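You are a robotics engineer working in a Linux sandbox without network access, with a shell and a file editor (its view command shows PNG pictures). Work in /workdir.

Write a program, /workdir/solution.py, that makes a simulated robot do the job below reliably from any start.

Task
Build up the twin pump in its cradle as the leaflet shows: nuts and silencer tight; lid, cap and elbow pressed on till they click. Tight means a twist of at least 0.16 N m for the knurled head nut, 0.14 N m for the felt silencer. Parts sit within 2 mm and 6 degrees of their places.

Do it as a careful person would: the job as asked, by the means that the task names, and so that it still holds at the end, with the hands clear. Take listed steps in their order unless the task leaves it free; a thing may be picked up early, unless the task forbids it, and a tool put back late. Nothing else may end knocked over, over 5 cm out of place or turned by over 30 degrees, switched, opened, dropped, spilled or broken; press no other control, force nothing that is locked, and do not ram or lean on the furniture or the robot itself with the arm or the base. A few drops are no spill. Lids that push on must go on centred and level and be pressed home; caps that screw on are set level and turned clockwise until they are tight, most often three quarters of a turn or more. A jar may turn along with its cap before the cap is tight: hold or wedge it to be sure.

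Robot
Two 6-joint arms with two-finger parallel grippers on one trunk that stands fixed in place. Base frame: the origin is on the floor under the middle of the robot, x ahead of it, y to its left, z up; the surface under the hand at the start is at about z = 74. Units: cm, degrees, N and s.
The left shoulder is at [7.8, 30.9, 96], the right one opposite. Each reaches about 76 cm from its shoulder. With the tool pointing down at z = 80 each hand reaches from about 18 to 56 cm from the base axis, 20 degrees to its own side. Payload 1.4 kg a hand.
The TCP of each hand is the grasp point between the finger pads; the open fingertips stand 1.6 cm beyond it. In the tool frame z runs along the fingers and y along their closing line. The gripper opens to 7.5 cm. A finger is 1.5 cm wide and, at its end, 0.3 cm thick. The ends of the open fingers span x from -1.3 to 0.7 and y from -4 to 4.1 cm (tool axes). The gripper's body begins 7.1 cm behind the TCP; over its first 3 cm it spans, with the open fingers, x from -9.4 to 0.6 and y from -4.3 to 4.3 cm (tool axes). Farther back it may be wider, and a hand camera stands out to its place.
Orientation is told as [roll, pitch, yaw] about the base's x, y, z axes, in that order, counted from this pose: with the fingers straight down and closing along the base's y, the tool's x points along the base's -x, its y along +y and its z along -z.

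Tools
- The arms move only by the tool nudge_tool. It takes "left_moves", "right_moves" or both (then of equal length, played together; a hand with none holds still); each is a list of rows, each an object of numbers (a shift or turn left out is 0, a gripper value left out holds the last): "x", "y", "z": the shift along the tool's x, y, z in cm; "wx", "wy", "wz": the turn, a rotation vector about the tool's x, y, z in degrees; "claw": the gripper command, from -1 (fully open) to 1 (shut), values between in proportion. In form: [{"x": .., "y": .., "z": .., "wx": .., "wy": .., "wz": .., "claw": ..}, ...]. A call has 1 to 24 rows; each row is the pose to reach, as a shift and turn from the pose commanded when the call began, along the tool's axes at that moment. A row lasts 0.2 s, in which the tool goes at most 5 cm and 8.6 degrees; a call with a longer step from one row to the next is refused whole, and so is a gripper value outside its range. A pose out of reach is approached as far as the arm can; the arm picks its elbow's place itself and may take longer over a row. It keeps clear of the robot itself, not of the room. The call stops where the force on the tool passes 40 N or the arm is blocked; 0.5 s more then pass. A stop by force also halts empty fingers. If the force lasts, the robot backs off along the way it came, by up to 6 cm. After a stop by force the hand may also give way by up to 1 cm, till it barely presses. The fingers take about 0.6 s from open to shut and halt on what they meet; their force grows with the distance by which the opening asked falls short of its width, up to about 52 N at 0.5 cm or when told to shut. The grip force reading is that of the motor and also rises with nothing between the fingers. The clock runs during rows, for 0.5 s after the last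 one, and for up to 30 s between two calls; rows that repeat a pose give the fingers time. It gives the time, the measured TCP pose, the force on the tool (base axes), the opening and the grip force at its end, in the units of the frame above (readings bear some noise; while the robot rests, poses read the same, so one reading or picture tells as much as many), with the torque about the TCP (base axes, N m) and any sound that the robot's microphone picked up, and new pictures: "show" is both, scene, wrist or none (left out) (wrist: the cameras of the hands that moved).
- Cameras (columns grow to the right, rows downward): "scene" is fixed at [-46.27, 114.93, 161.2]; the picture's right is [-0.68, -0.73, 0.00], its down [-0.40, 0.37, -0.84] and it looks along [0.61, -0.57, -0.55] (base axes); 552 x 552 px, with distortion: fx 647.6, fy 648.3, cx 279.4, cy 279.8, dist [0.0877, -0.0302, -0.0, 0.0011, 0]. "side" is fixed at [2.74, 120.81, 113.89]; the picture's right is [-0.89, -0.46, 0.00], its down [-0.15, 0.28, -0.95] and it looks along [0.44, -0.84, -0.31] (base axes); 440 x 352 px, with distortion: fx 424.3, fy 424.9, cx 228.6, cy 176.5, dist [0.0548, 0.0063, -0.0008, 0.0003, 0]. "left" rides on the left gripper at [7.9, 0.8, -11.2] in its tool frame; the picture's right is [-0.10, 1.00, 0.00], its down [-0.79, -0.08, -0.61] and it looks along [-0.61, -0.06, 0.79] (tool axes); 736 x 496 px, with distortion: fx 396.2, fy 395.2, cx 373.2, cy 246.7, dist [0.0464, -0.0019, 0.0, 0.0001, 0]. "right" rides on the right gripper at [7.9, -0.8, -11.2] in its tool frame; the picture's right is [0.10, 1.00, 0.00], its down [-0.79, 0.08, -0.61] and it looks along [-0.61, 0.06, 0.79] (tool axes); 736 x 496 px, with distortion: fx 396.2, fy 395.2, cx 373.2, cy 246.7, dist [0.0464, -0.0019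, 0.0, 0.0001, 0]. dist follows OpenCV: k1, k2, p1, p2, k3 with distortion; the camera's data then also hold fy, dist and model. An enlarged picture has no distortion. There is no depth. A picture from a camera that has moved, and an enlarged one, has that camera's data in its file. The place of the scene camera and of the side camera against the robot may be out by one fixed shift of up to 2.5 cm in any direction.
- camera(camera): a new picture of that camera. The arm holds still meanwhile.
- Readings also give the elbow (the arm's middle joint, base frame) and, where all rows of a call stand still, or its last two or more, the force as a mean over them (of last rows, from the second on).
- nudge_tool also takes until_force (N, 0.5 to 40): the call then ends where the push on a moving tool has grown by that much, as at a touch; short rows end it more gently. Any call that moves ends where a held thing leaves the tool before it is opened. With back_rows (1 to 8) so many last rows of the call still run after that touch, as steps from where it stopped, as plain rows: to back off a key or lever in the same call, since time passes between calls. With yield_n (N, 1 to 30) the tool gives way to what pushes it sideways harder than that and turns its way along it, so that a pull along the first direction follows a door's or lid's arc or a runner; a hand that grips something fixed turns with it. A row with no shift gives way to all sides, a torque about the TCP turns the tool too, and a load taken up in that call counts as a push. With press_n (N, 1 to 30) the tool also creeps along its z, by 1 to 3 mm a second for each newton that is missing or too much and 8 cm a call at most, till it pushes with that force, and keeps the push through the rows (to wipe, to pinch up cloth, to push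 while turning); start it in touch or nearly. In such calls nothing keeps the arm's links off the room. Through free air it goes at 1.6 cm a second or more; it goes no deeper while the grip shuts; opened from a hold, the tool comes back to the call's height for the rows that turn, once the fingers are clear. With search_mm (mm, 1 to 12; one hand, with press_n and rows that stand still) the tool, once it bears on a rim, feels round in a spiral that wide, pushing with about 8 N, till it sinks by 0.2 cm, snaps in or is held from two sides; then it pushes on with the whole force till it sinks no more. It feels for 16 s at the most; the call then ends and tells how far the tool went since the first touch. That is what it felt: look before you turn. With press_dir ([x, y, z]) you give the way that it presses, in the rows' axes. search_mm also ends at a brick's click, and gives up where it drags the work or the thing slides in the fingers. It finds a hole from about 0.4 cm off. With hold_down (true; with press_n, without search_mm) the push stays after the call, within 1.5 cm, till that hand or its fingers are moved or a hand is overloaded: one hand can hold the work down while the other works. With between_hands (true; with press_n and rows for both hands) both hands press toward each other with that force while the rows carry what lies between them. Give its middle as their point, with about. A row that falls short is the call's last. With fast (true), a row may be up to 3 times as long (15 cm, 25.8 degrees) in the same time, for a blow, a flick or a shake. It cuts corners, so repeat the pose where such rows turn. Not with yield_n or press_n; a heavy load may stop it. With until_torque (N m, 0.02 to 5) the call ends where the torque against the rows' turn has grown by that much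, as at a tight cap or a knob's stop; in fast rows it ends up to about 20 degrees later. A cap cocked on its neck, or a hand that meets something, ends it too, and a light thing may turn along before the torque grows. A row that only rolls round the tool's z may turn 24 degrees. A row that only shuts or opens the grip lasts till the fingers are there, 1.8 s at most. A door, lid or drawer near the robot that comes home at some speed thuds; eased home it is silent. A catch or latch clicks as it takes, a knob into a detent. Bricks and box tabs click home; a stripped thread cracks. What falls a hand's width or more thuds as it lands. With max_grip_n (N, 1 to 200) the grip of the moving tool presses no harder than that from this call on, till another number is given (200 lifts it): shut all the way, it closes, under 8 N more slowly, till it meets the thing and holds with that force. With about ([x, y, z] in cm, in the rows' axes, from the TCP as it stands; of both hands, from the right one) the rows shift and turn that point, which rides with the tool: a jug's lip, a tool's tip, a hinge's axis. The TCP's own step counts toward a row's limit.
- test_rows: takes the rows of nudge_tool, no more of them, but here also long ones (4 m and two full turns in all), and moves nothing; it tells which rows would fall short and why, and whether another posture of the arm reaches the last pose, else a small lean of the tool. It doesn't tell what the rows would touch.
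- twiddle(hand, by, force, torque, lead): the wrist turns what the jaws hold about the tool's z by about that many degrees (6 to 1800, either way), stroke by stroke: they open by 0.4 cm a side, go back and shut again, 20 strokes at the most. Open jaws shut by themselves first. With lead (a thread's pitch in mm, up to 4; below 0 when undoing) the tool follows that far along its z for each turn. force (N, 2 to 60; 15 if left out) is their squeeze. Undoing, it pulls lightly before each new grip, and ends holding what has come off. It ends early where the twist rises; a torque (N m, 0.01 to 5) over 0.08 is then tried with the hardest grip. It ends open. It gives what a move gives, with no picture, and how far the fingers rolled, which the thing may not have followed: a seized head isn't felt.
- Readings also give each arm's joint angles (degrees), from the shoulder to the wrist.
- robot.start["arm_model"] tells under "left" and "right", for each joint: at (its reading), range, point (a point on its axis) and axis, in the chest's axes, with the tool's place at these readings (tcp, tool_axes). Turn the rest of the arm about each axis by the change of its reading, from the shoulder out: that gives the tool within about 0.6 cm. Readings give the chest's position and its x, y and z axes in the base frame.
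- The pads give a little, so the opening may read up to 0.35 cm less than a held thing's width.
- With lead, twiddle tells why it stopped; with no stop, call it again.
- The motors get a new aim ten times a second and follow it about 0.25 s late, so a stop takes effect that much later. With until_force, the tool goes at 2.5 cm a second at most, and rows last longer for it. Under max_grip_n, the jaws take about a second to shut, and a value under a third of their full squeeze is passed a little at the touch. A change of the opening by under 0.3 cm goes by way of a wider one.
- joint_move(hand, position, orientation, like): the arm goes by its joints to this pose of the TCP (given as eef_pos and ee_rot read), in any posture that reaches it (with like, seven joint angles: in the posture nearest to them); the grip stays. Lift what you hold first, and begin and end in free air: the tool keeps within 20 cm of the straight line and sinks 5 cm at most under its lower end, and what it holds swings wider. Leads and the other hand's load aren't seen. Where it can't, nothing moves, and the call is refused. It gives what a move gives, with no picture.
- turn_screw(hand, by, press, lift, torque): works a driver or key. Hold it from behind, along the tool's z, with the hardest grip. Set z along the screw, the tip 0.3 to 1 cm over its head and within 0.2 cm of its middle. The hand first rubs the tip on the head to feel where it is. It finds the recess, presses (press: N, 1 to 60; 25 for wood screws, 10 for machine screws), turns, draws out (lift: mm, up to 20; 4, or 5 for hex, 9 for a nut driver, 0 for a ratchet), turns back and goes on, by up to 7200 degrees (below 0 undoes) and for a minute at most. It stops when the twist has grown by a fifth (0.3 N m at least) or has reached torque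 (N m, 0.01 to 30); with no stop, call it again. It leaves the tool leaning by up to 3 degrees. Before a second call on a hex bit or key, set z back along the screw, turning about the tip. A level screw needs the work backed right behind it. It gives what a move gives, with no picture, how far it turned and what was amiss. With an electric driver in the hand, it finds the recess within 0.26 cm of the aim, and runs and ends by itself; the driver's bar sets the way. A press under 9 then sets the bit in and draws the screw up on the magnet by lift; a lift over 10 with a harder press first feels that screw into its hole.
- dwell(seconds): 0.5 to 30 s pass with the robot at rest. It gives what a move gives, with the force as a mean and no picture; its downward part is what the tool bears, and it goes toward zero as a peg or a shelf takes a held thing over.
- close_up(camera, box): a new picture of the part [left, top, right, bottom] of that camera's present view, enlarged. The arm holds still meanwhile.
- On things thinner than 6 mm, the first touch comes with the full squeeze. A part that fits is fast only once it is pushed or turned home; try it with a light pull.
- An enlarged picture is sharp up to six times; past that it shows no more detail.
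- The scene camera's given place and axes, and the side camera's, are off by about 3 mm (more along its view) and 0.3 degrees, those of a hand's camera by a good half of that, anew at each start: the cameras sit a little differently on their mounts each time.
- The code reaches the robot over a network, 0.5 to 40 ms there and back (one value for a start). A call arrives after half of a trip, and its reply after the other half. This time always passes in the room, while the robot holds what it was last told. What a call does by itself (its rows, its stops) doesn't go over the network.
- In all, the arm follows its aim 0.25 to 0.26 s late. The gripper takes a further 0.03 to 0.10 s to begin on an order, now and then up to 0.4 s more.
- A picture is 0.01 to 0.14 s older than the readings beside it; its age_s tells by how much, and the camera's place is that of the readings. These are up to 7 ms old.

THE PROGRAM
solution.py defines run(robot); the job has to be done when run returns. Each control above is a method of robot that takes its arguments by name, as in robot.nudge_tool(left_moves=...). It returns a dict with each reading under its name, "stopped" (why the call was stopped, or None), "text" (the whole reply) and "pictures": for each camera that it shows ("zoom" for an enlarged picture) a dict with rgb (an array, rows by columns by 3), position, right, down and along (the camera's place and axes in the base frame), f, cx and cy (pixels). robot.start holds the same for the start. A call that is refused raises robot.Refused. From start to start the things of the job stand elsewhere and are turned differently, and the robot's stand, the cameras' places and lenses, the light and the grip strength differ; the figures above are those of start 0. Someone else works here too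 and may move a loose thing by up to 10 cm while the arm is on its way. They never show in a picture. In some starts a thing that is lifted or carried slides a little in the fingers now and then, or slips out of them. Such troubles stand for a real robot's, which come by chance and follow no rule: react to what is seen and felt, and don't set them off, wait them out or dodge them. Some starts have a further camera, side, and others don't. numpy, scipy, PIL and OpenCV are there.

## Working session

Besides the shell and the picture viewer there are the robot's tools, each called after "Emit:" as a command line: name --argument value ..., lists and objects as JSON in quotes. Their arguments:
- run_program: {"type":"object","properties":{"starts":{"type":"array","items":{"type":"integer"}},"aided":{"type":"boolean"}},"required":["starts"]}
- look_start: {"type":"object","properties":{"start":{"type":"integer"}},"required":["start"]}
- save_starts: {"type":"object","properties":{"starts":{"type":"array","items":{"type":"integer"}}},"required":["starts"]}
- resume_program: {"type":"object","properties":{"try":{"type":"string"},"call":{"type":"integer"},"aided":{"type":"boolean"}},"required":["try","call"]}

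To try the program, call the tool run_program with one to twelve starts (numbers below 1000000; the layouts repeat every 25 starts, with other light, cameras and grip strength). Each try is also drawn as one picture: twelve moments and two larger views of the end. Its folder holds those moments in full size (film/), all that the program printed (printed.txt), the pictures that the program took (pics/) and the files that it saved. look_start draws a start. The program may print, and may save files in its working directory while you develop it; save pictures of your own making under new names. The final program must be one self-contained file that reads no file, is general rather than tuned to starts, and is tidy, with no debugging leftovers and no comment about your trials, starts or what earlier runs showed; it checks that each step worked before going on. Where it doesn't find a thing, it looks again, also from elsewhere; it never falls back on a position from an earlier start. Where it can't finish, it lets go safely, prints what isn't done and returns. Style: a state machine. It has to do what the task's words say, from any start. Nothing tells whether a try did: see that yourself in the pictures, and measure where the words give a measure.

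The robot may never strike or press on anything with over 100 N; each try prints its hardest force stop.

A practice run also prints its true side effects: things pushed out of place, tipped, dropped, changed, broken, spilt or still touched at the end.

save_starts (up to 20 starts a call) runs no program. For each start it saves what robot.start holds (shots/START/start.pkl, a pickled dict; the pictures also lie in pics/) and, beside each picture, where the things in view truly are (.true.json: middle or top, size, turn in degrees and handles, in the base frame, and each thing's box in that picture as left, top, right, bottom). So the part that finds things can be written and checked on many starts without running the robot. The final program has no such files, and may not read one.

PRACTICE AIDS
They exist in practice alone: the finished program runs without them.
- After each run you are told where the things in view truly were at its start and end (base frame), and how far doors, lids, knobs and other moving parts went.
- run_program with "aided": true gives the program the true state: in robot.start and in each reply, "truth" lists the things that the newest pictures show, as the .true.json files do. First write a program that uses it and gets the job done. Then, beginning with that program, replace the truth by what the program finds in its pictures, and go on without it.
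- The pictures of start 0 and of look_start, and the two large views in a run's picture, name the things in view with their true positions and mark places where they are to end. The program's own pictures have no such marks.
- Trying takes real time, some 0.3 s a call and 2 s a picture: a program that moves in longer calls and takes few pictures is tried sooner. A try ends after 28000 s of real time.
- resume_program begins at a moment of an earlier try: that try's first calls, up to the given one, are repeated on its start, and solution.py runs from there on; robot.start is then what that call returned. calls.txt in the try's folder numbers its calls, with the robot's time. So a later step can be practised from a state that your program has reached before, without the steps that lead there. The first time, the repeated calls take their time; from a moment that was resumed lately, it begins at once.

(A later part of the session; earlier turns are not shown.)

```bash
cd /workdir; cat src/h_job.py dev.py load.py
```

```text
# ---------------------------------------------------------------- the job

class Step:
    """One part of the leaflet and its seat in the pump's frame."""

    def __init__(self, kind, x, y, z, yaw=0.0):
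        self.kind, self.seat = kind, pose([x, y, z], yaw=yaw)
        self.clear = max(kind.lead + 1.5, 19.5 - z if abs(y) > 3 else 0)
        self.tilts = (0, 10, 20, 30, 40) if kind in (NUT, ELBOW, SILENCER) else (0, 10, 20)


def leaflet_steps():
    steps = [Step(CAPACITOR, 6, 0, 7.85), Step(LID, -4.5, 0, 10.1), Step(CAP, 6, 0, 13.35)]
    for kind, z in ((SLEEVE, 10.7), (PLATE, 13.93), (REED, 14.9), (GASKET, 14.9)):
        steps += [Step(kind, 0, y, z) for y in BANKS]
    steps += [Step(BLACK_HEAD, 0, 6, 15.2), Step(SILVER_HEAD, 0, -6, 15.2, 180)]
    steps += [Step(NUT, x, y, 17.39) for y in BANKS for x in STUDS]
    return steps + [Step(ELBOW, 0, -7.2, 16.63), Step(SILENCER, 0, 7.2, 16.66), Step(PIPE, 0, 0, 16.5)]


class Plan:
    """Which hand takes which part how, where it brings it, and the state that does so."""

    def __init__(self, cost, hand, part, grasp, target, then):
        self.cost, self.hand, self.part, self.grasp, self.target, self.then = cost, hand, part, grasp, target, then


class Planner:
    """Finds ways to get a part to its seat: straight, by way of a place on the table, or after dragging it nearer."""

    TILTS = range(-30, 56, 5)

    def __init__(self, bench, fitter, step):
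        self.bench, self.fitter, self.hands, self.kind = bench, fitter, (fitter, fitter.other), step.kind
        self.seatings = []
        seats, obstacles = self.kind.alike(step.seat), bench.obstacles()
        for grasp in self.kind.grasps(step.tilts):
            tools = withdrawn(grasp.tool(bench.gauge.pump @ seats), 1, 0.6)
            costs = fitter.rate(tools, grasp.loose, obstacles, 20, step.clear, 0.05)
            if np.isfinite(costs.min()):
                self.seatings.append((costs.min() + 0.04 * abs(grasp.tilt), grasp, seats[np.argmin(costs)]))

    def plan(self):
        """The best plan for any of the loose parts of the kind, or None."""
        for way in (self.direct, self.staged, self.dragged):
            plans = [plan for part in self.bench.loose if part.kind is self.kind
                     for plan in way(part, self.bench.obstacles(part))]
            if plans:
                return min(plans, key=lambda plan: plan.cost)
        return None

    def direct_costs(self, poses, obstacles):
        """For each pose of the part, the cost of seating it from there."""
        return np.min([cost + self.fitter.pick_costs(self.kind, grasp, poses, obstacles)[0]
                       for cost, grasp, _ in self.seatings], 0)

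    def remoteness(self, poses):
        """How far each pose is beyond the fitter's easy reach."""
        return np.maximum(np.linalg.norm((poses[..., :3, 3] - self.fitter.chain.foot)[..., :2], axis=-1) - 42, 0)

    def direct(self, part, obstacles):
        for cost, grasp, seat in self.seatings:
            cost += self.fitter.pick_costs(self.kind, grasp, part.level[None], obstacles)[0][0]
            if np.isfinite(cost):
                yield Plan(cost, self.fitter, part, grasp, seat, "bring")

    def staged(self, part, obstacles):
        kind, takes = self.kind, []
        for hand, grasp in itertools.product(self.hands, kind.grasps(self.TILTS)):
            cost = hand.pick_costs(kind, grasp, part.level[None], obstacles)[0][0]
            if np.isfinite(cost):
                takes.append((cost + 0.03 * abs(grasp.tilt), hand, grasp))
        grid, free = self.bench.floor(2.0)
        spots = upright_poses(grid[free], [0], TABLE)
        room = obstacles.gaps(spots[:, :3, 3] + 0.5 * UP, kind.radius, 4.0)
        spots, room = spots[room > 1.0], room[room > 1.0]
        halfway = []
        for cost, hand, grasp in sorted(takes, key=lambda take: take[0])[:6]:
            far = np.linalg.norm((spots[:, :3, 3] - hand.chain.foot)[:, :2], axis=1)
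            way = np.linalg.norm(spots[:, :3, 3] - part.place, axis=1)
            worth = room - 0.2 * self.remoteness(spots) - 0.2 * np.maximum(np.abs(far - 36 - 0.35 * grasp.tilt) - 8, 0)
            best = np.argsort(0.02 * way - worth)[:30]
            poses = upright_poses(spots[best, :3, 3], range(0, kind.period or 1, 20), TABLE)
            puts, ways = hand.pick_costs(kind, grasp, poses, obstacles)
            puts += 0.01 * np.linalg.norm(poses[:, :3, 3] - part.place, axis=1)
            poses, ways, puts = (values[np.isfinite(puts)] for values in (poses, ways, puts))
            if len(poses):
                totals = cost + puts + self.direct_costs(poses, obstacles)
                if np.isfinite(totals.min()):
                    return [Plan(totals.min(), hand, part, grasp, ways[np.argmin(totals)], "stage")]
                totals = cost + puts + 0.3 * self.remoteness(poses)
                if self.remoteness(poses[np.argmin(totals)]) < self.remoteness(part.pose) - 4:
                    halfway.append(Plan(totals.min() + 10, hand, part, grasp, ways[np.argmin(totals)], "stage"))
        return halfway

    def dragged(self, part, obstacles):
        kind = self.kind
        if part.rest or kind.rim is None:
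            return
        shifts = np.array([length * level_dir(angle) for angle in range(0, 360, 15) for length in (3, 5, 7, 10)])
        track = carry(part.level, kind.bulk) + shifts[:, None, None] * np.linspace(0, 1, 8)[:, None, None]
        gaps = obstacles.gaps(track, 0.0, 2.5).min(2)
        free = (gaps > np.minimum(gaps[:, :1] - 0.1, 1.0)).all(1) & (track[:, -1, :, 0].min(1) > Bench.NEAR_EDGE + 2)
        shifts, gaps = shifts[free], gaps[free]
        if not len(shifts):
            return
        ends = upright_poses(part.place + shifts, [yaw_of(part.pose)], TABLE)
        for hand in self.hands:
            if norm((part.place - hand.chain.foot)[:2]) > 78:
                continue
            later = np.min([hand.pick_costs(kind, grasp, ends, obstacles)[0] + 0.06 * grasp.tilt
                            for grasp in kind.grasps([0, 15, 30, 40])], 0)
            far = np.linalg.norm((ends[:, :3, 3] - hand.chain.foot)[:, :2], axis=1)
            totals = np.minimum(later, 6 + 0.3 * np.abs(far - 40)) + 0.05 * np.linalg.norm(shifts, axis=1) - 0.5 * gaps.min(1)
            best = np.inf
            for k in np.argsort(totals)[:40]:
                if totals[k] + 1.5 > best:
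                    break
                cost, hook = hand.hook(part, shifts[k], obstacles)
                if totals[k] + cost < best:
                    best = totals[k] + cost
                    yield Plan(best, hand, part, hook, shifts[k], "drag")


class Job:
    """The state machine. Each state is a method that returns the name of the next one."""

    ROUNDS = 14

    def __init__(self, robot):
        self.robot = robot
        self.bench = Bench(Gauge())
        self.hands = [Hand(robot, side, self.bench) for side in ("left", "right")]
        for hand, other in zip(self.hands, self.hands[::-1]):
            hand.other = other
        self.steps = leaflet_steps()
        self.fitter = self.plan = None
        self.rounds = 0
        self.state = "prepare"

    def run(self):
        while self.state:
            self.advance()

    def advance(self):
        try:
            self.state = getattr(self, self.state)()
        except (Trouble, self.robot.Refused) as trouble:
            print("%s: %s" % (self.state, trouble))
            self.state = "recover"

    @property
    def step(self):
        return self.steps[0]

    def lacking(self):
        """The kinds of which fewer parts are known than are still needed."""
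        needed, known = [step.kind for step in self.steps], [part.kind for part in self.bench.loose]
        return [kind for kind in KINDS if known.count(kind) < needed.count(kind)]

    def use(self, hand):
        hand.other.park()
        return hand

    # -- getting to know the bench

    def prepare(self):
        for hand in self.hands:
            hand.leave(0, max(100 - hand.tool[2, 3], 1))
            hand.park()
            hand.find_mount()
        return "find_pump"

    def find_pump(self):
        for camera in ("scene", "side"):
            for picture in (self.robot.start["pictures"].get(camera), None):
                if picture is None and camera not in self.robot.start["pictures"]:
                    continue
                view = View(picture or self.robot.camera(camera=camera)["pictures"][camera])
                fit = self.bench.find_pump(view, view.stated)
                if fit:
                    self.bench.place_pump(view.stated @ fit.pose)
                    self.bench.note_leaflet(view, self.bench.gauge.pump @ inverse(fit.pose), Shape())
                    return "calibrate"
        raise Trouble("the pump is not in sight")

    def calibrate(self):
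        """Learns each arm's errors by looking at the pump from several sides."""
        pump = self.bench.gauge.pump
        self.fitter = self.hands[0 if pump[1, 3] > 0 else 1]
        marks = carry(pump, np.r_[dots(11, (4, 8), (4, 3), (0, 0)), dots(18, (3.4, 6)), dots(1, (6, 11))])
        for hand in (self.fitter, self.fitter.other):
            postures = self.use(hand).outlooks(400)
            worth = np.sqrt(hand.sees(postures, marks, Shape(), 55.0)).sum(1)
            seen = 0
            for _ in range(7):
                joints = postures[np.argmax(worth)]
                worth *= 1 - np.exp(-(np.linalg.norm(postures - joints, axis=1) / 60) ** 2)
                hand.travel(joints)
                seen += hand.see_pump(hand.picture(), None, 4, 2500)
                if seen == 3:
                    break
            else:
                raise Trouble("the pump doesn't show to the %s hand" % hand.side)
        return "survey"

    def survey(self):
        self.search(KINDS)
        self.bench.note_fixtures()
        return "choose"

    def search(self, kinds, near=None):
        """Looks over the table with both hands till no part of these kinds is lacking."""
        grid, free = self.bench.floor(2.0)
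        cells = grid[free] + UP
        need = np.ones(len(cells)) if near is None else 0.02 + (np.linalg.norm(cells - near, axis=1) < 13)
        offers = {}
        for hand in self.hands:
            postures = hand.outlooks()
            offers[hand] = postures, hand.sees(postures, cells, self.bench.blinds())
        last = next((hand for hand in self.hands if hand is getattr(self.plan, "hand", None)), self.fitter.other)
        for _ in range(24):
            wanted = [kind for kind in self.lacking() if kind in kinds]
            if not wanted:
                return
            gains = {hand: offers[hand][1] @ need * (1 if hand is last else 0.5) for hand in self.hands}
            last = max(self.hands, key=lambda hand: gains[hand].max())
            joints, values = (offer[np.argmax(gains[last])] for offer in offers[last])
            need *= 1 - 0.95 * np.sqrt(values)
            self.use(last).travel(joints, Arm.OPEN)
            view = last.picture()
            last.see_pump(view)
            self.bench.note_leaflet(view, last.camera, last.cover())
            self.bench.scan(view, last.camera, last.cover(), self.lacking())

    # -- planning

    def choose(self):
        if not self.steps:
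            return "finish"
        self.rounds += 1
        if self.rounds > self.ROUNDS:
            return "give_up"
        kind = self.step.kind
        if not any(part.kind is kind for part in self.bench.loose):
            self.search([kind])
            return "choose"
        self.plan = Planner(self.bench, self.fitter, self.step).plan()
        if self.plan is None:
            raise Trouble("no way to take the %s" % kind.name)
        return "approach"

    # -- moving parts

    def approach(self):
        plan, hand, part = self.plan, self.use(self.plan.hand), self.plan.part
        if plan.then != "drag":
            part.pose = hand.pick_costs(part.kind, plan.grasp, part.level[None], self.bench.obstacles(part))[1][0]
        hand.travel(hand.joints_for(withdrawn(plan.grasp.tool(part.level), 1.5, Hand.CLEAR)), plan.grasp.wide)
        if not hand.see_part(part, 0.6):
            self.bench.loose.remove(part)
            self.search([part.kind], part.place)
            return "choose"
        return "drag" if plan.then == "drag" else "take"

    def drag(self):
        hand, part = self.plan.hand, self.plan.part
        hand.drag(part, self.plan.grasp, self.plan.target)
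        if not hand.see_part(part, 1.2):
            self.bench.loose.remove(part)
            self.search([part.kind], part.place)
        return "choose"

    def take(self):
        self.plan.hand.pick(self.plan.part, self.plan.grasp)
        return self.plan.then

    def stage(self):
        self.plan.hand.put(self.plan.target)
        return "choose"

    def bring(self):
        hand, seat = self.fitter, self.plan.target
        hand.travel(hand.joints_for(shifted(self.bench.gauge.pump @ seat, self.step.clear * UP) @ inverse(hand.hold)))
        view = hand.picture()
        hand.see_hold(view)
        hand.see_pump(view)
        return "insert"

    def insert(self):
        hand, seat, kind = self.fitter, self.plan.target, self.step.kind
        for _ in range(4):
            hand.settle(shifted(self.bench.gauge.pump @ seat, hand.over(seat) * UP) @ inverse(hand.hold),
                        hand.hold[:3, 3], 0.12, 0.5, 1.5, 3)
            hand.slide(shifted(self.bench.gauge.pump @ seat, (kind.lead + 0.6) * UP) @ inverse(hand.hold), 1.0)
            hand.line_up(seat, kind.lead + 0.45)
            clicks = hand.clicks
            hand.enter(seat, 0.6 if kind is GASKET else -0.6, 18 if kind.fastening == "click" else 7)
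            if kind.fastening == "click":
                if hand.clicks > clicks:
                    return "release"
            elif kind.fastening == "screw":
                if hand.over(seat) < kind.lead - 0.2:
                    return "screw"
            elif hand.over(seat) < (0.65 if kind is GASKET else 0.3):
                return "release"
            hand.leave(9, kind.lead + 1 - hand.over(seat), 0.8)
        raise Trouble("the %s doesn't go on" % kind.name)

    def screw(self):
        self.fitter.twiddle(1800, 1.0, 0.22)
        return "release"

    def release(self):
        hand = self.fitter
        self.plan.part.pose = inverse(self.bench.gauge.pump) @ hand.tool @ hand.hold
        hand.let_go(20, self.step.clear)
        return "check"

    def check(self):
        hand, part, seat = self.fitter, self.plan.part, self.plan.target
        hand.grip(min(self.plan.grasp.width + 3, Arm.OPEN))
        view = hand.zoom(carry(self.bench.gauge.pump @ seat, part.kind.hull), 36.0)
        part.pose = seat
        hand.see_pump(view, part)
        cover = hand.cover().add(self.bench.assembly(), inverse(hand.camera) @ self.bench.gauge.pump)
        fit, _ = hand.sight(view, part.kind.shape, self.bench.gauge.pump @ seat, spread([0.08, 0.08, 0.4], 1.5), cover, True)
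        part.pose = inverse(self.bench.gauge.pump) @ hand.camera @ fit.pose
        self.bench.fitted.append(part)
        self.steps.pop(0)
        self.rounds = 0
        return "choose"

    def recover(self):
        hand = self.plan.hand
        if hand.part and not hand.holds:
            part, hand.part = hand.part, None
            hand.grip(hand.grasp.wide, 2)
            hand.grip(hand.grasp.wide, 1)
            self.bench.loose.append(part)
            return "choose"
        return "give_up"

    def give_up(self):
        print("Not done: " + ", ".join(step.kind.name for step in self.steps))
        return None

    def finish(self):
        for hand in self.hands:
            hand.park()
        return None


def run(robot):
    Job(robot).run()
"""dev wrapper: logs, checkpoints, overlays. solution.py = `from dev import *` + settings while developing"""
from load import *
import load, traceback, io
class Tap:
    def __init__(s,robot,count=0): s.r=robot; s.start=robot.start; s.Refused=robot.Refused; s.n=count; s.t=robot.start['time_s']; s.texts=open('texts.txt','w'); s.truth=None
    def __getattr__(s,name):
        def f(**kw):
            try: o=getattr(s.r,name)(**kw)
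            finally: s.n+=1
            s.t=o.get('time_s',s.t)
            if name not in('camera','close_up'): s.texts.write('#%d %s %s\n%s\n'%(s.n,name,{k:(len(v) if 'moves' in k else v) for k,v in kw.items()},o['text'])); s.texts.flush()
            return o
        return f
TAP=[None]; LOG=[None]
def log(*a):
    LOG[0].write('%4d %6.1f '%(TAP[0].n,TAP[0].t)+' '.join(np.array2string(x,precision=2,suppress_small=True,max_line_width=200) if isinstance(x,np.ndarray) else '%.2f'%x if isinstance(x,float) else str(x) for x in a)+'\n'); LOG[0].flush()
class P(pickle.Pickler):
    def persistent_id(s,o):
        if isinstance(o,Tap): return 'robot'
        if isinstance(o,Kind): return 'kind:'+o.name
        if o is load.HOLDER: return 'HOLDER'
        if o is load.STAND: return 'STAND'
class U(pickle.Unpickler):
    def persistent_load(s,i): return TAP[0] if i=='robot' else [k for k in KINDS if k.name==i[5:]][0] if i.startswith('kind') else getattr(load,i)
def wrapm(cls,name,after):
    old=getattr(cls,name)
    def new(s,*a,**k):
        r=old(s,*a,**k); after(s,r,*a,**k); return r
    setattr(cls,name,new)
NAMES={id(k.shape):k.name for k in KINDS}; QUIET=[0]
def fit_log(f,r,*a,**k):
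    if QUIET[0] or not TAP[0]: return
    n=NAMES.get(id(f.shape),'pump' if len(f.shape.solids)>5 else 'other'); log('   fit',n,f.score,f.count,f.offset)
    os.makedirs('ov',exist_ok=True); cv2.imwrite('ov/%04d_%s.jpg'%(TAP[0].n,n.replace(' ','_')),overlay(f)[...,::-1],[1,85])
wrapm(Fit,'run',fit_log)
_scan=Bench.scan
def scan(s,*a):
    QUIET[0]=1
    try: _scan(s,*a)
    finally: QUIET[0]=0
    if TAP[0]: log('   scan',len(s.loose))
Bench.scan=scan
wrapm(Arm,'settle',lambda s,r,goal,point=(0,0,0),*a,**k: log('   settle',r,s.miss(goal,point)))
wrapm(Arm,'grip',lambda s,r,w,*a,**k: log('   grip',float(w),'->',s.width,r[s.side+'_finger_force']))
def rel(s):
    if s.part is None: return (s.tool@[0,0,1.5,1])[:3]
    T=inverse(s.gauge.pump)@s.tool@s.hold; return np.r_[T[:3,3],turn_of(T@pose(yaw=-yaw_of(T)))[:2],yaw_of(T)]
wrapm(Hand,'sink',lambda s,r,d,*a: log('   sink',float(d),float(r),rel(s),s.force,s.clicks))
wrapm(Arm,'bear',lambda s,r,f,*a: log('   bear',f,rel(s),s.force,s.clicks))
def st(h,tag):
    r=h.reply; T=inverse(h.gauge.pump)@h.tool
    lag=h.aim-h.joints-h.sag; J=h.rates(h.TIPS); Jm=np.r_[J[:3]*np.degrees(1)/100,J[3:]]
    W=np.linalg.solve(Jm.T,lag*h.STIFFNESS)
    log(tag,(T@[0,0,1.5,1])[:3],'yaw %.1f'%(yaw_of(T@pose(rotation=DOWNWARD))),'lag',lag,'W',W[[0,1,2,5]],'tq %.2f'%r[h.side+'_ft_torque'][2],'F',h.force,'w %.2f'%h.width,(r['stopped'] or '')[:60],r['text'].partition('heard:')[2][:20].split('\n')[0])
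wrapm(Hand,'swing',lambda s,r,*a,**k: st(s,'   swing'))
wrapm(Hand,'see_hold',lambda s,r,*a: log('   hold',step_of(inverse(s.grasp.hold)@s.hold)))
_creep=Arm.creep
def creep(s,goal,point,scales,*a,**k):
    m=s.miss(goal,point); ch=s.best_change(m,point,scales); j=s.joints.copy(); a0=s.aim.copy(); _creep(s,goal,point,scales,*a,**k)
    with open('creep.txt','a') as f: f.write(json.dumps([TAP[0].n,s.side]+[x.round(3).tolist() for x in (m,ch,j,a0,s.aim,s.joints,s.miss(goal,point))])+'\n')
Arm.creep=creep
def describe(job):
    p=job.plan
    if job.state=='approach' and p: return '%s %s at %s tilt %s cost %.1f -> %s'%(p.hand.side,p.part.kind.name,p.part.place[:2].round(1),p.grasp.tilt if p.grasp else '',p.cost,'seat' if p.then=='bring' else 'drag %s'%p.target[:2].round(1) if p.then=='drag' else p.target[:2,3].round(1))
    return ''
def dev_run(robot,resume=None,setup=None,until=None):
    """resume=(try folder, call)"""
    TAP[0]=Tap(robot,resume[1] if resume else 0); LOG[0]=open('log.txt','w'); os.makedirs('ck',exist_ok=True)
    if resume:
        job=U(open('/workdir/runs/%s/ck/%d.pkl'%resume,'rb')).load()
    else: job=Job(TAP[0])
    if setup: setup(job)
    t0=time.process_time()
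    while job.state:
        for h in job.hands: h.lens._slopes=h.lens._distances=h.lens._colours=None; h.lens.rgb=None; h.reply={k:v for k,v in h.reply.items() if k!='pictures'}
        P(open('ck/%d.pkl'%TAP[0].n,'wb')).dump(job)
        if until and until(job): break
        log(job.state.upper(),job.steps[0].kind.name if job.steps else '',describe(job),'cpu %.0f'%(time.process_time()-t0))
        n=len(job.bench.fitted)
        try: job.advance()
        except Exception: traceback.print_exc(); log(traceback.format_exc()); break
        if len(job.bench.fitted)>n: p=job.bench.fitted[-1]; log('FITTED',p.kind.name,np.r_[p.place,turn_of(p.pose@pose(yaw=-yaw_of(p.pose)))[:2],yaw_of(p.pose)])
    print('fitted',len(job.bench.fitted),'pump',job.bench.gauge.pump[:3,3] if job.bench.leaflets is not None else '')
    return job
"""dev: loads src modules into one namespace"""
import glob,os,pickle,sys,time,json
for _f in sorted(glob.glob('/workdir/src/*.py')):
    exec(compile(open(_f).read(),_f,'exec'),globals())
def overlay(fit,where=None,img=None,col=None,scale=1):
    where=fit.pose if where is None else where
    img=cv2.resize(fit.view.rgb,None,fx=scale,fy=scale,interpolation=cv2.INTER_CUBIC) if img is None else img
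    P,T=fit.visible(where)
    if len(P):
        px,n,_=fit.linearise(where,P,T); pl,w=fit.view.peaks(px,n,5,fit.shape.contrast); ok=(w*np.exp(-.5*(pl/1.2)**2)).max(1)>0.25
        for p,o in zip(px,ok):
            cv2.circle(img,tuple(int(round(((v+.5)*scale-.5)*8)) for v in p),9,col or ((0,255,255) if o else (255,0,255)),-1,cv2.LINE_AA,3)
    return img
def sheet(imgs,out,cols=2,scale=1.0,labels=None):
    imgs=[cv2.resize(i,None,fx=scale,fy=scale,interpolation=cv2.INTER_AREA) for i in imgs]
    h=max(i.shape[0] for i in imgs); w=max(i.shape[1] for i in imgs)
    W=np.zeros((h*((len(imgs)+cols-1)//cols),w*cols,3),np.uint8)
    for k,i in enumerate(imgs):
        y,x=(k//cols)*h,(k%cols)*w; W[y:y+i.shape[0],x:x+i.shape[1]]=i
        if labels: cv2.putText(W,str(labels[k]),(x+3,y+14),0,.45,(255,255,0),1,cv2.LINE_AA)
    cv2.imwrite(out,W[...,::-1])
np.set_printoptions(precision=2,suppress=True,linewidth=170)
```

```bash
cd /workdir; cat src/c_parts.py src/c_parts_kinds.py
```

```text
# ---------------------------------------------------------------- the hand, the pump and its parts

def camera_mount(side):
    """The hand camera's pose in the tool frame, as built."""
    mirror = 1 if side == "left" else -1
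    axes = [[-0.0985 * mirror, 0.9951, 0], [-0.7874, -0.078 * mirror, -0.6116], [-0.6085, -0.0608 * mirror, 0.7912]]
    return pose([7.9, 0.8 * mirror, -11.25], Rotation.from_matrix(np.transpose(axes)).as_matrix())


def hand_balls(side, width):
    """Centres and radii of balls that fill the hand, in the tool frame. The fingers' ends come first."""
    balls = []
    for z, back, thick in ((1.3, -0.8, 0.32), (0.7, -1.3, 0.42), (0.0, -1.8, 0.53), (-0.8, -2.4, 0.65),
                           (-1.7, -3.1, 0.9), (-2.7, -3.9, 1.3), (-3.9, -4.9, 1.8), (-5.4, -7.8, 2.4)):
        radius = thick / 2
        for x in np.linspace(0.65 - radius, back + radius, int((0.65 - back - thick) / max(radius, 0.45)) + 2):
            balls += [(x, sign * (width / 2 + radius), z, radius + 0.02 * (1.3 - z)) for sign in (-1, 1)]
    reach = max(4.4, width / 2 + 2.6) - 1.1
    balls += [(x, y, -7.9, 1.6) for x in np.linspace(-8.3, 0.1, 5) for y in np.linspace(-reach, reach, 5)]
    balls += [(-4.4, 0, z, 3.5) for z in (-11, -14, -17, -20)] + [(-8.2, 0, -10.5, 2.2)]
    camera = camera_mount(side) @ [0, 0, -1.2, 1]
    balls += [(*np.interp(k, [0, 7], [0, 1]) * (camera[:3] - [-1, 0, -13]) + [-1, 0, -13], 1.0) for k in range(7)]
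    balls.append((*camera[:3], 1.75))
    balls = np.array(balls)
    return balls[:, :3], balls[:, 3]


def hand_cover(width):
    """The solids of the hand that stand in its camera's view, in the tool frame."""
    shape = Shape()
    finger = np.array([(0.6, 0, 1.55), (-0.8, 0, 1.4), (0.6, 0.33, 1.55), (-0.8, 0.33, 1.4), (0.72, 0, -6),
                       (0.72, 2.4, -5.4), (-4.8, 0, -3.8), (-7.8, 0, -5.6), (-7.8, 2.4, -5.6)]) + [0, width / 2, 0]
    shape.solid(finger[:7].tolist() + [(-4.8, width / 2 + 2.0, -5.6)]).solid(finger[4:])
    shape.solid((finger[:7] * [1, -1, 1]).tolist() + [(-4.8, -width / 2 - 2.0, -5.6)]).solid(finger[4:] * [1, -1, 1])
    return shape.prism(outline(10.6, 11 + 0.4 * width, 0, (-4.1, 0)), -10, -6.4)


def finger_shape(side, width):
    """The edges of the fingers and their carriages, in the tool frame."""
    mirror, half = 1 if side == "left" else -1, width / 2
    shape = Shape()
    for sign in (-1, 1):
        back = (-4.743, 0.096, -3.788) if sign < 0 and half > 3 else (-3.553, 0.064, -2.256)
        for corners in ([(0.587, 0.296, 1.379), (0.649, 0.722, -1.274)], [(0.649, 0.722, -1.274), (0.719, 2.325, -5.353)],
                        [(0.437, -0.012, 1.479), (-0.777, -0.012, 1.32)], [(-0.777, -0.012, 1.32), back],
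                        [(0.587, 0.03, 1.479), (0.587, 0.15, 1.479)], [(0.587, 0.15, 1.479), (0.587, 0.27, 1.479)]):
            shape.line((np.array(corners) + [0, half, 0]) * [1, sign * mirror, 1])
    shape.line([(1.145, mirror * (-half - 0.4), -6.574), (1.145, mirror * (-half - 2.0), -6.574)])
    return shape.line([(1.119, mirror * max(half - 3.1, 0.5 - half), -6.756), (1.119, mirror * (half - 0.6), -6.756)])


def leaflet_shape():
    corners = [(0, -21, 1.0), (0, 21, 1.0), (14.9, 21, 27.0), (14.9, -21, 27.0)]
    shape = Shape(0.8)
    for k in range(4):
        shape.line([corners[k - 1], corners[k]])
    return shape.solid(corners + [(x, y, 0) for x in (0, 22) for y in (-21, 21)])



PLAN = outline(8.8, 5.6, 1.02)
BANKS, STUDS = (6.0, -6.0), (3.4, -3.4)


def pump_shape():
    """The bare pump in its cradle. The origin is at the height BED; the capacitor's cup lies toward +x."""
    shape = Shape(0.3).prism(outline(12.4, 22), -0.3, 0.77).loop(outline(12.4, 22), 0.77)
    shape.solid([(x, y, z) for x, z in circle(4.3, (0, 5.6), 16) for y in (-9.6, 9.6)])
    for y in BANKS:
        shape.prism(PLAN + [0, y], 10.1, 10.7).loop(PLAN + [0, y], 10.7).ring(1.87, 10.7, (0, y))
        shape.prism(circle(2.18, (0, y), 20), 12.3, 13.0)
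        shape.ring(2.184, 12.99, (0, y)).ring(1.93, 13.25, (0, y)).ring(0.387, 13.615, (0, y))
        for x in STUDS:
            shape.column(0.294, 11.0, 17.9, (x, y)).prism(circle(0.16, (x, y), 8), 17.9, 18.3).ring(0.164, 18.32, (x, y))
            shape.ring(0.462, 0.98, (np.sign(x) * 5.2, np.sign(y) * 10.0))
            shape.loop(outline(2.6, 2.58, 0, (np.sign(x) * 4.13, y)), 1.7)
    shape.post(1.822, (6, 0, 7.4), (6, 0, 10.06)).prism(circle(1.82, (6, 0), 20), 7.2, 9.85)
    shape.ring(1.822, 10.06, (6, 0)).ring(1.57, 9.85, (6, 0))
    shape.prism(outline(3.4, 4.0, 0, (-4.5, 0)), 7.0, 9.5).prism(outline(2.87, 3.43, 0, (-4.5, 0)), 9.0, 10.09)
    shape.loop(outline(2.87, 3.43, 0, (-4.5, 0)), 10.09).loop(outline(1.034, 2.416, 0, (-4.5, 0)), 10.37)
    for y in (-0.8, 0, 0.8):
        shape.ring(0.223, 10.51, (-4.5, y))
    return shape


def capacitor_shape():
    shape = Shape(0.2).column(1.5, 0, 6.35).ring(1.5, 0.05).ring(1.41, 6.35).ring(1.2, 6.39)
    return shape.ring(1.51, 2.92).ring(1.51, 4.3)


def lid_shape():
    top = outline(3.4, 4.0, 0.15)
    return Shape(0.2, 7.0).prism(top, 0, 1.08).loop(top, 1.08).loop(outline(3.4, 4.0, 0.4), 0)


def cap_shape():
    return Shape(0.15).column(1.775, 0, 1.88).ring(1.775, 0).ring(1.76, 1.88)


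def sleeve_shape():
    return Shape(0.25).column(2.5, 0, 3.2).ring(2.5, 0).ring(2.47, 3.2).ring(2.35, 3.2)


def plate_shape():
    shape = Shape(0.25).block(PLAN, 0, 0.98)
    for sign in (-1, 1):
        shape.ring(0.33, 0.98, (3.4 * sign, 0)).ring(0.33, 0.98, (0, 1.1 * sign))
        shape.post(0.19, (sign, 0, 1.1), (sign, 0, 1.45))
    return shape


def reed_shape():
    shape = Shape(0.15).block(outline(3.41, 1.2, 0.31), 0, 0.77).loop(outline(0.8, 2.81, 0.39), 0.19)
    return shape.prism(outline(0.9, 2.9, 0.4, corners=3), 0, 0.15).ring(0.25, 0.77, (1, 0)).ring(0.25, 0.77, (-1, 0))


def gasket_shape():
    shape = Shape(0.25).loop(PLAN, 0).loop(PLAN, 0.29).loop(outline(4.76, 3.57, 0.4), 0.29)
    for sign in (-1, 1):
        shape.prism(PLAN[PLAN[:, 0] * sign > 0].tolist() + [(2.38 * sign, 2.8), (2.38 * sign, -2.8)], 0, 0.29)
        shape.prism(outline(6, 1.0, 0, (0, 2.3 * sign)), 0, 0.29).ring(0.36, 0.29, (3.4 * sign, 0))
    return shape


def head_shape():
    """A cylinder head; its brass port lies toward -y."""
    shape = Shape(0.25).block(PLAN, 0, 2.19).ring(0.333, 2.19, (3.4, 0)).ring(0.333, 2.19, (-3.4, 0))
    return shape.ring(0.78, 2.2, (0, -1.6)).ring(0.76, 2.2, (0, 1.2))


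def nut_shape():
    shape = Shape(0.12).column(1.04, 0.42, 1.4).ring(1.04, 0.42).ring(1.02, 1.4).ring(0.322, 1.4)
    return shape.prism(circle(0.75, corners=10), 0, 0.42)


def elbow_shape():
    """The push-in elbow; its collar points toward -y."""
    def hoop(radius, y, corners=48):
        return np.insert(circle(radius, (0, 2.02), corners), 1, y, axis=1)
    shape = Shape(0.12).block(outline(1.556, 1.556, 0.21), 0.73, 2.73).column(0.49, 0, 0.73)
    for x, y in outline(1.45, 1.45):
        shape.line([(x, y, 0.85), (x, y, 2.6)])
    shape.post(0.67, (0, -0.78, 2.02), (0, -1.86, 2.02)).post(0.74, (0, -1.86, 2.02), (0, -2.12, 2.02))
    shape.line(hoop(0.74, -1.86), True).line(hoop(0.74, -2.12), True).line(hoop(0.39, -2.12), True)
    return shape.solid(np.r_[hoop(0.74, -1.86, 16), hoop(0.74, -2.12, 16)]).solid(
        np.r_[hoop(0.67, -0.6, 16), hoop(0.67, -1.86, 16)])


def silencer_shape():
    shape = Shape(0.15).column(1.6, 2.48, 5.2).column(0.81, 0.7, 2.38).column(0.49, 0, 0.7)
    shape.ring(1.5, 2.38).ring(1.625, 4.99).ring(1.1, 5.6).ring(0.285, 5.6).ring(0.49, 0)
    return shape.solid(np.r_[at_height(circle(1.6, corners=20), 5.2), at_height(circle(1.3, corners=20), 5.6)])


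def pipe_shape():
    """The link pipe, which runs along y. The origin is midway between the ends of its legs."""
    shape = Shape(0.2).post(0.465, (0, -3.4, 3.55), (0, 3.4, 3.55))
    shape.solid([(x, y, z) for x, z in circle(0.465, (0, 3.55), 12) for y in (-4.4, 4.4)])
    for sign in (-1, 1):
        shape.column(0.465, 0, 2.55, (0, 4.4 * sign)).ring(0.465, 0, (0, 4.4 * sign))
        bend = [(0, sign * y, z) for y, z in circle(1.0, (3.4, 2.55), 12)[:4]]
        for start, end in zip(bend, bend[1:]):
            shape.post(0.465, start, end)
    return shape


def holder_shape():
    """The bar that holds the pipe, and the pipe's bores in it, on the table."""
    shape = Shape(0.3).block(outline(3.2, 20, 0.2, corners=3), 0, 1.16)
    for y in (-8.4, -4.4, 4.4, 8.4):
        shape.ring(0.555, 1.16, (0, y))
    return shape


def dots(z, *points):
    """Points at one height, each with its mirror images about both axes."""
    return at_height(np.unique([(sx * x, sy * y) for x, y in points for sx in (-1, 1) for sy in (-1, 1)], axis=0), z)


def hoop(radius, z, centre=(0, 0), count=12):
    return at_height(circle(radius, centre, count), z)


def surroundings(points, height, colour="mat"):
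    """The paint group that asks for this colour all round a thing."""
    return colour, 0.85, at_height(points[:, :2], 0), at_height(points[:, :2], height)


class Kind:
    """One kind of part.

    period: the turn after which it looks the same, 0 if it is round.
    grips: for each closing line, its yaw against the part's y, the part's width along it, its middle,
        and how far above the part's foot the fingertips stay.
    lead: how far above its seat it first meets the pump.
    fastening: what makes it fast, if anything: "click" or "screw".
    rests: the heights over the table at which it may lie.
    rim: the height of the edge behind which a finger can rake it in; None if it would fall over.
    holes: the middles of holes in its top that take a fingertip's corner.
    """

    def __init__(self, name, shape, paint, period, grips, lead, fastening=None, rests=(0.0,), rim=None, holes=()):
        self.name, self.shape, self.paint, self.period = name, shape, paint, period
        self.grips, self.lead, self.fastening, self.rests = grips, lead, fastening, rests
        self.rim, self.holes = rim, holes
        corners = np.concatenate([solid.corners for solid in shape.solids])
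        self.hull = corners[ConvexHull(corners).vertices]
        self.height = corners[:, 2].max()
        self.radius = np.linalg.norm(corners[:, :2], axis=1).max()
        low, high = corners.min(0), corners.max(0)
        lattice = np.array(list(itertools.product(*(np.linspace(a, b, int((b - a) / 1.6) + 2) for a, b in zip(low, high)))))
        radial = np.linalg.norm(lattice[:, :2], axis=1, keepdims=True)
        self.bulk = np.c_[lattice[:, :2] * np.minimum(self.radius / np.maximum(radial, 1e-6), 1), lattice[:, 2]]

    def alike(self, where):
        """All poses in which the part lies as it does in this one."""
        return np.array([where @ pose(yaw=yaw) for yaw in np.arange(0, 360, self.period or 15)])

    def extent(self, direction):
        """How far the part's outline lies from its middle in a level direction of its own frame."""
        planes = ConvexHull(self.hull[:, :2]).equations
        rates = planes[:, :2] @ direction[:2]
        return (-planes[rates > 1e-6, 2] / rates[rates > 1e-6]).min()

    def grasps(self, tilts):
        """The ways to hold the part with the tool leaning by these angles."""
        found = []
        for (yaw, width, middle, floor), tilt in itertools.product(self.grips, tilts):
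            for way in (0, 180) if self.period == 360 else (0,):
                rotation = leaning(yaw + way, tilt)
                nip = rotation @ [0.55 * np.clip(tilt / 25, -1, 1), 0, 1.5]
                tool = pose([-nip[0], middle - nip[1], floor - tip_corners(rotation)[:, 2].min()], rotation)
                found.append(Grasp(inverse(tool), width, tilt, self.height - floor))
        return found


def tip_corners(rotations, width=0.0):
    """From the TCP to the outer corners of the fingers' ends, in base axes."""
    corners = np.array([(x, y * (width / 2 + 0.3), z) for x, z in ((0.6, 1.5), (-0.8, 1.35)) for y in (-1, 1)])
    return corners @ np.swapaxes(rotations, -1, -2)


class Grasp:
    """A way to hold a part: `hold` is the part's pose in the tool frame, `depth` how far the fingers reach down it."""

    def __init__(self, hold, width, tilt, depth):
        self.hold, self.width, self.tilt, self.depth = hold, width, tilt, depth
        self.wide, self.loose = min(width + 1.5, 7.5) if depth else width, width + 0.6

    def tool(self, where):
        """The tool's pose at the part."""
        return where @ inverse(self.hold)


class Part:
    def __init__(self, kind, where, rest=0.0, rank=1.0):
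        self.kind, self.pose, self.rest, self.rank = kind, where, rest, rank

    @property
    def place(self):
        return self.pose[:3, 3]

    @property
    def level(self):
        """Its pose, set flat on what it rests on."""
        return pose([*self.place[:2], TABLE + self.rest], yaw=yaw_of(self.pose))

    @property
    def fixture(self):
        """The holder or the stand that it rests on, if any."""
        return {PIPE: HOLDER, GASKET: STAND}.get(self.kind) if self.rest else None

    def body(self):
        """Its solids together with those of its fixture."""
        return Shape().add(self.kind.shape).add(self.fixture or Shape(), pose(-self.rest * UP))


AROUND_PLAN = dots(0, (5.1, 0), (5.1, 1.6), (3.6, 3.5), (1.8, 3.5), (0, 3.5))
HEAD_FACE = dots(2.2, (2.4, 0), (3.7, 1.9), (2.0, 2.2), (2.5, 1.0))
PORTS = [(0, -1.6, 2.19), (0, 1.2, 2.19)]
BRASS_PORT = ("yellow", 0.45, hoop(0.62, 2.15, (0, -1.6), 8), hoop(0.35, 2.1, (0, -1.6), 8), hoop(0.8, 2.2, (0, -1.6), 8))

CAPACITOR = Kind("capacitor", capacitor_shape(),
                 Paint(("dark", 0.75, hoop(0.7, 6.4)), ("not dark", 0.6, hoop(1.3, 6.35), hoop(1.5, 5.5)),
                       surroundings(circle(2.1, corners=12), 6.3)),
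                 0, [(0, 3.0, 0, 3.6)], 2.3)
LID = Kind("lid", lid_shape(),
           Paint(("yellow", 0.9, dots(1.08, (0, 0), (1.2, 1.5), (1.3, 0), (0, 1.6))),
                 surroundings(dots(0, (2.2, 0), (2.2, 1.4), (1.1, 2.5), (0, 2.5)), 1.08, "not yellow")),
           180, [(0, 4.0, 0, 0.15), (90, 3.4, 0, 0.15)], 0.5, "click", rim=1.08)
CAP = Kind("cap", cap_shape(),
           Paint(("plain", 0.85, np.r_[hoop(0.6, 1.9), hoop(1.35, 1.9)]), ("dark", 0.5, hoop(1.35, 1.9)),
                 surroundings(circle(2.4, corners=12), 1.9)),
           0, [(0, 3.55, 0, 0.4)], 1.6, "click", rim=1.88)
SLEEVE = Kind("sleeve", sleeve_shape(),
              Paint(("dark", 0.7, hoop(2.4, 3.2, count=16), hoop(2.35, 2.0, count=16)),
                    surroundings(circle(3.1, corners=16), 3.2)),
              0, [(0, 5.0, 0, 1.0)], 2.6, rim=3.2, holes=[(0, 0, 3.2)])
PLATE = Kind("valve plate", plate_shape(),
             Paint(("light", 0.85, dots(0.98, (2.3, 0), (3.7, 1.9), (2.0, 2.2), (0.7, 2.1))),
                   ("not yellow", 0.95, dots(0.98, (0.6, 1.6), (0, 2.2), (0, 1.0))), surroundings(AROUND_PLAN, 0.98)),
             180, [(0, 5.6, 0, 0.15)], 4.39, rim=0.98)
REED = Kind("reed valve", reed_shape(),
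            Paint(("blue", 0.75, dots(0.77, (0, 0), (0.45, 0.2), (1.45, 0.2))),
                  surroundings(dots(0, (2.3, 0), (1.4, 1.2)), 0.77, "not blue")),
            180, [(90, 3.41, 0, 0.08), (0, 1.2, 0, 0.24)], 0.72, rim=0.77)
GASKET = Kind("gasket", gasket_shape(),
              Paint(("red", 0.85, dots(0.29, (0, 2.3), (1.8, 2.3), (3.4, 1.7), (3.4, 0.9))),
                    ("not red", 0.9, dots(0.29, (1.5, 1.0), (0, 0))), surroundings(AROUND_PLAN, 0.29, "not red")),
              180, [(0, 5.6, 0, -0.1)], 3.42, rests=(1.7, 0.0), rim=0.29)
BLACK_HEAD = Kind("black head", head_shape(),
                  Paint(("dark", 0.85, HEAD_FACE), BRASS_PORT, surroundings(AROUND_PLAN, 2.19)),
                  360, [(0, 5.6, 0, 0.6)], 3.12, rim=2.19, holes=PORTS)
SILVER_HEAD = Kind("silver head", head_shape(),
                   Paint(("light", 0.8, HEAD_FACE), BRASS_PORT, surroundings(AROUND_PLAN, 2.19)),
                   360, [(0, 5.6, 0, 0.6)], 3.12, rim=2.19, holes=PORTS)
NUT = Kind("nut", nut_shape(),
           Paint(("plain", 0.8, hoop(0.68, 1.4, count=8)), surroundings(circle(1.6, corners=10), 1.4)),
           0, [(0, 2.06, 0, 0.35)], 0.93, "screw", rim=1.4)
ELBOW = Kind("elbow", elbow_shape(),
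             Paint(("yellow", 0.7, dots(2.73, (0.4, 0.4), (0, 0))),
                   ("blue", 0.45, *([(x, y, z) for x, z in circle(0.7, (0, 2.02), 8)[1:4]] for y in (-1.8, -2.0, -2.2))),
                   surroundings(dots(0, (1.4, 0), (1.3, 1.3)), 2.73, "not yellow")),
             360, [(90, 1.556, 0, 1.1), (0, 2.9, -0.67, 1.1)], 0.73, "click")
SILENCER = Kind("silencer", silencer_shape(),
                Paint(("paper", 0.8, hoop(0.7, 5.6, count=8)), ("dark", 0.7, hoop(1.45, 5.4)),
                      surroundings(circle(2.2, corners=12), 5.4, "not dark")),
                0, [(0, 3.22, 0, 3.2)], 0.7, "screw")
PIPE = Kind("pipe", pipe_shape(),
            Paint(("copper", 0.75, dots(3.6, (0, 0), (0, 1.2), (0, 2.4), (0, 3.6))),
                  ("not copper", 0.9, dots(3.6, (0, 5.6), (1.1, 0), (1.1, 1.8)))),
            180, [(90, 0.93, 0, 2.3)], 0.86, rests=(0.3,))
KINDS = (GASKET, PIPE, BLACK_HEAD, SILVER_HEAD, PLATE, LID, SILENCER, CAPACITOR, SLEEVE, ELBOW, REED, CAP, NUT)

CRADLE_PAINT = Paint(("copper", 0.4, dots(0.77, (5.8, 0), (5.8, 3), (5.8, 8.5), (4, 10.5), (1.5, 10.5))),
                     ("not mat", 0.9, dots(10.7, (0, 6), (3, 4.5), (3, 7.5), (0, 0))),
                     ("not copper", 0.95, dots(0, (7.5, 0), (7.5, 5), (7.5, 10), (0, 12.3), (4, 12.3))))
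LEAFLET_RIM = np.array([(0, y, 1.0) for y in range(-20, 21, 4)] + [(14.9, y, 27.0) for y in range(-20, 21, 4)]
                       + [(14.9 * k / 8, y, 1 + 26 * k / 8) for k in range(1, 8) for y in (-21, 21)])
TRUNK = Shape().prism(outline(24.5, 87, 0, (4.2, 0)), 79.3, 86.2)
LEAFLET, HOLDER = leaflet_shape(), holder_shape()
STAND = Shape().prism(outline(12.4, 9.4), 0, 0.7).prism(outline(6.5, 3.4), 0, 1.65)
```

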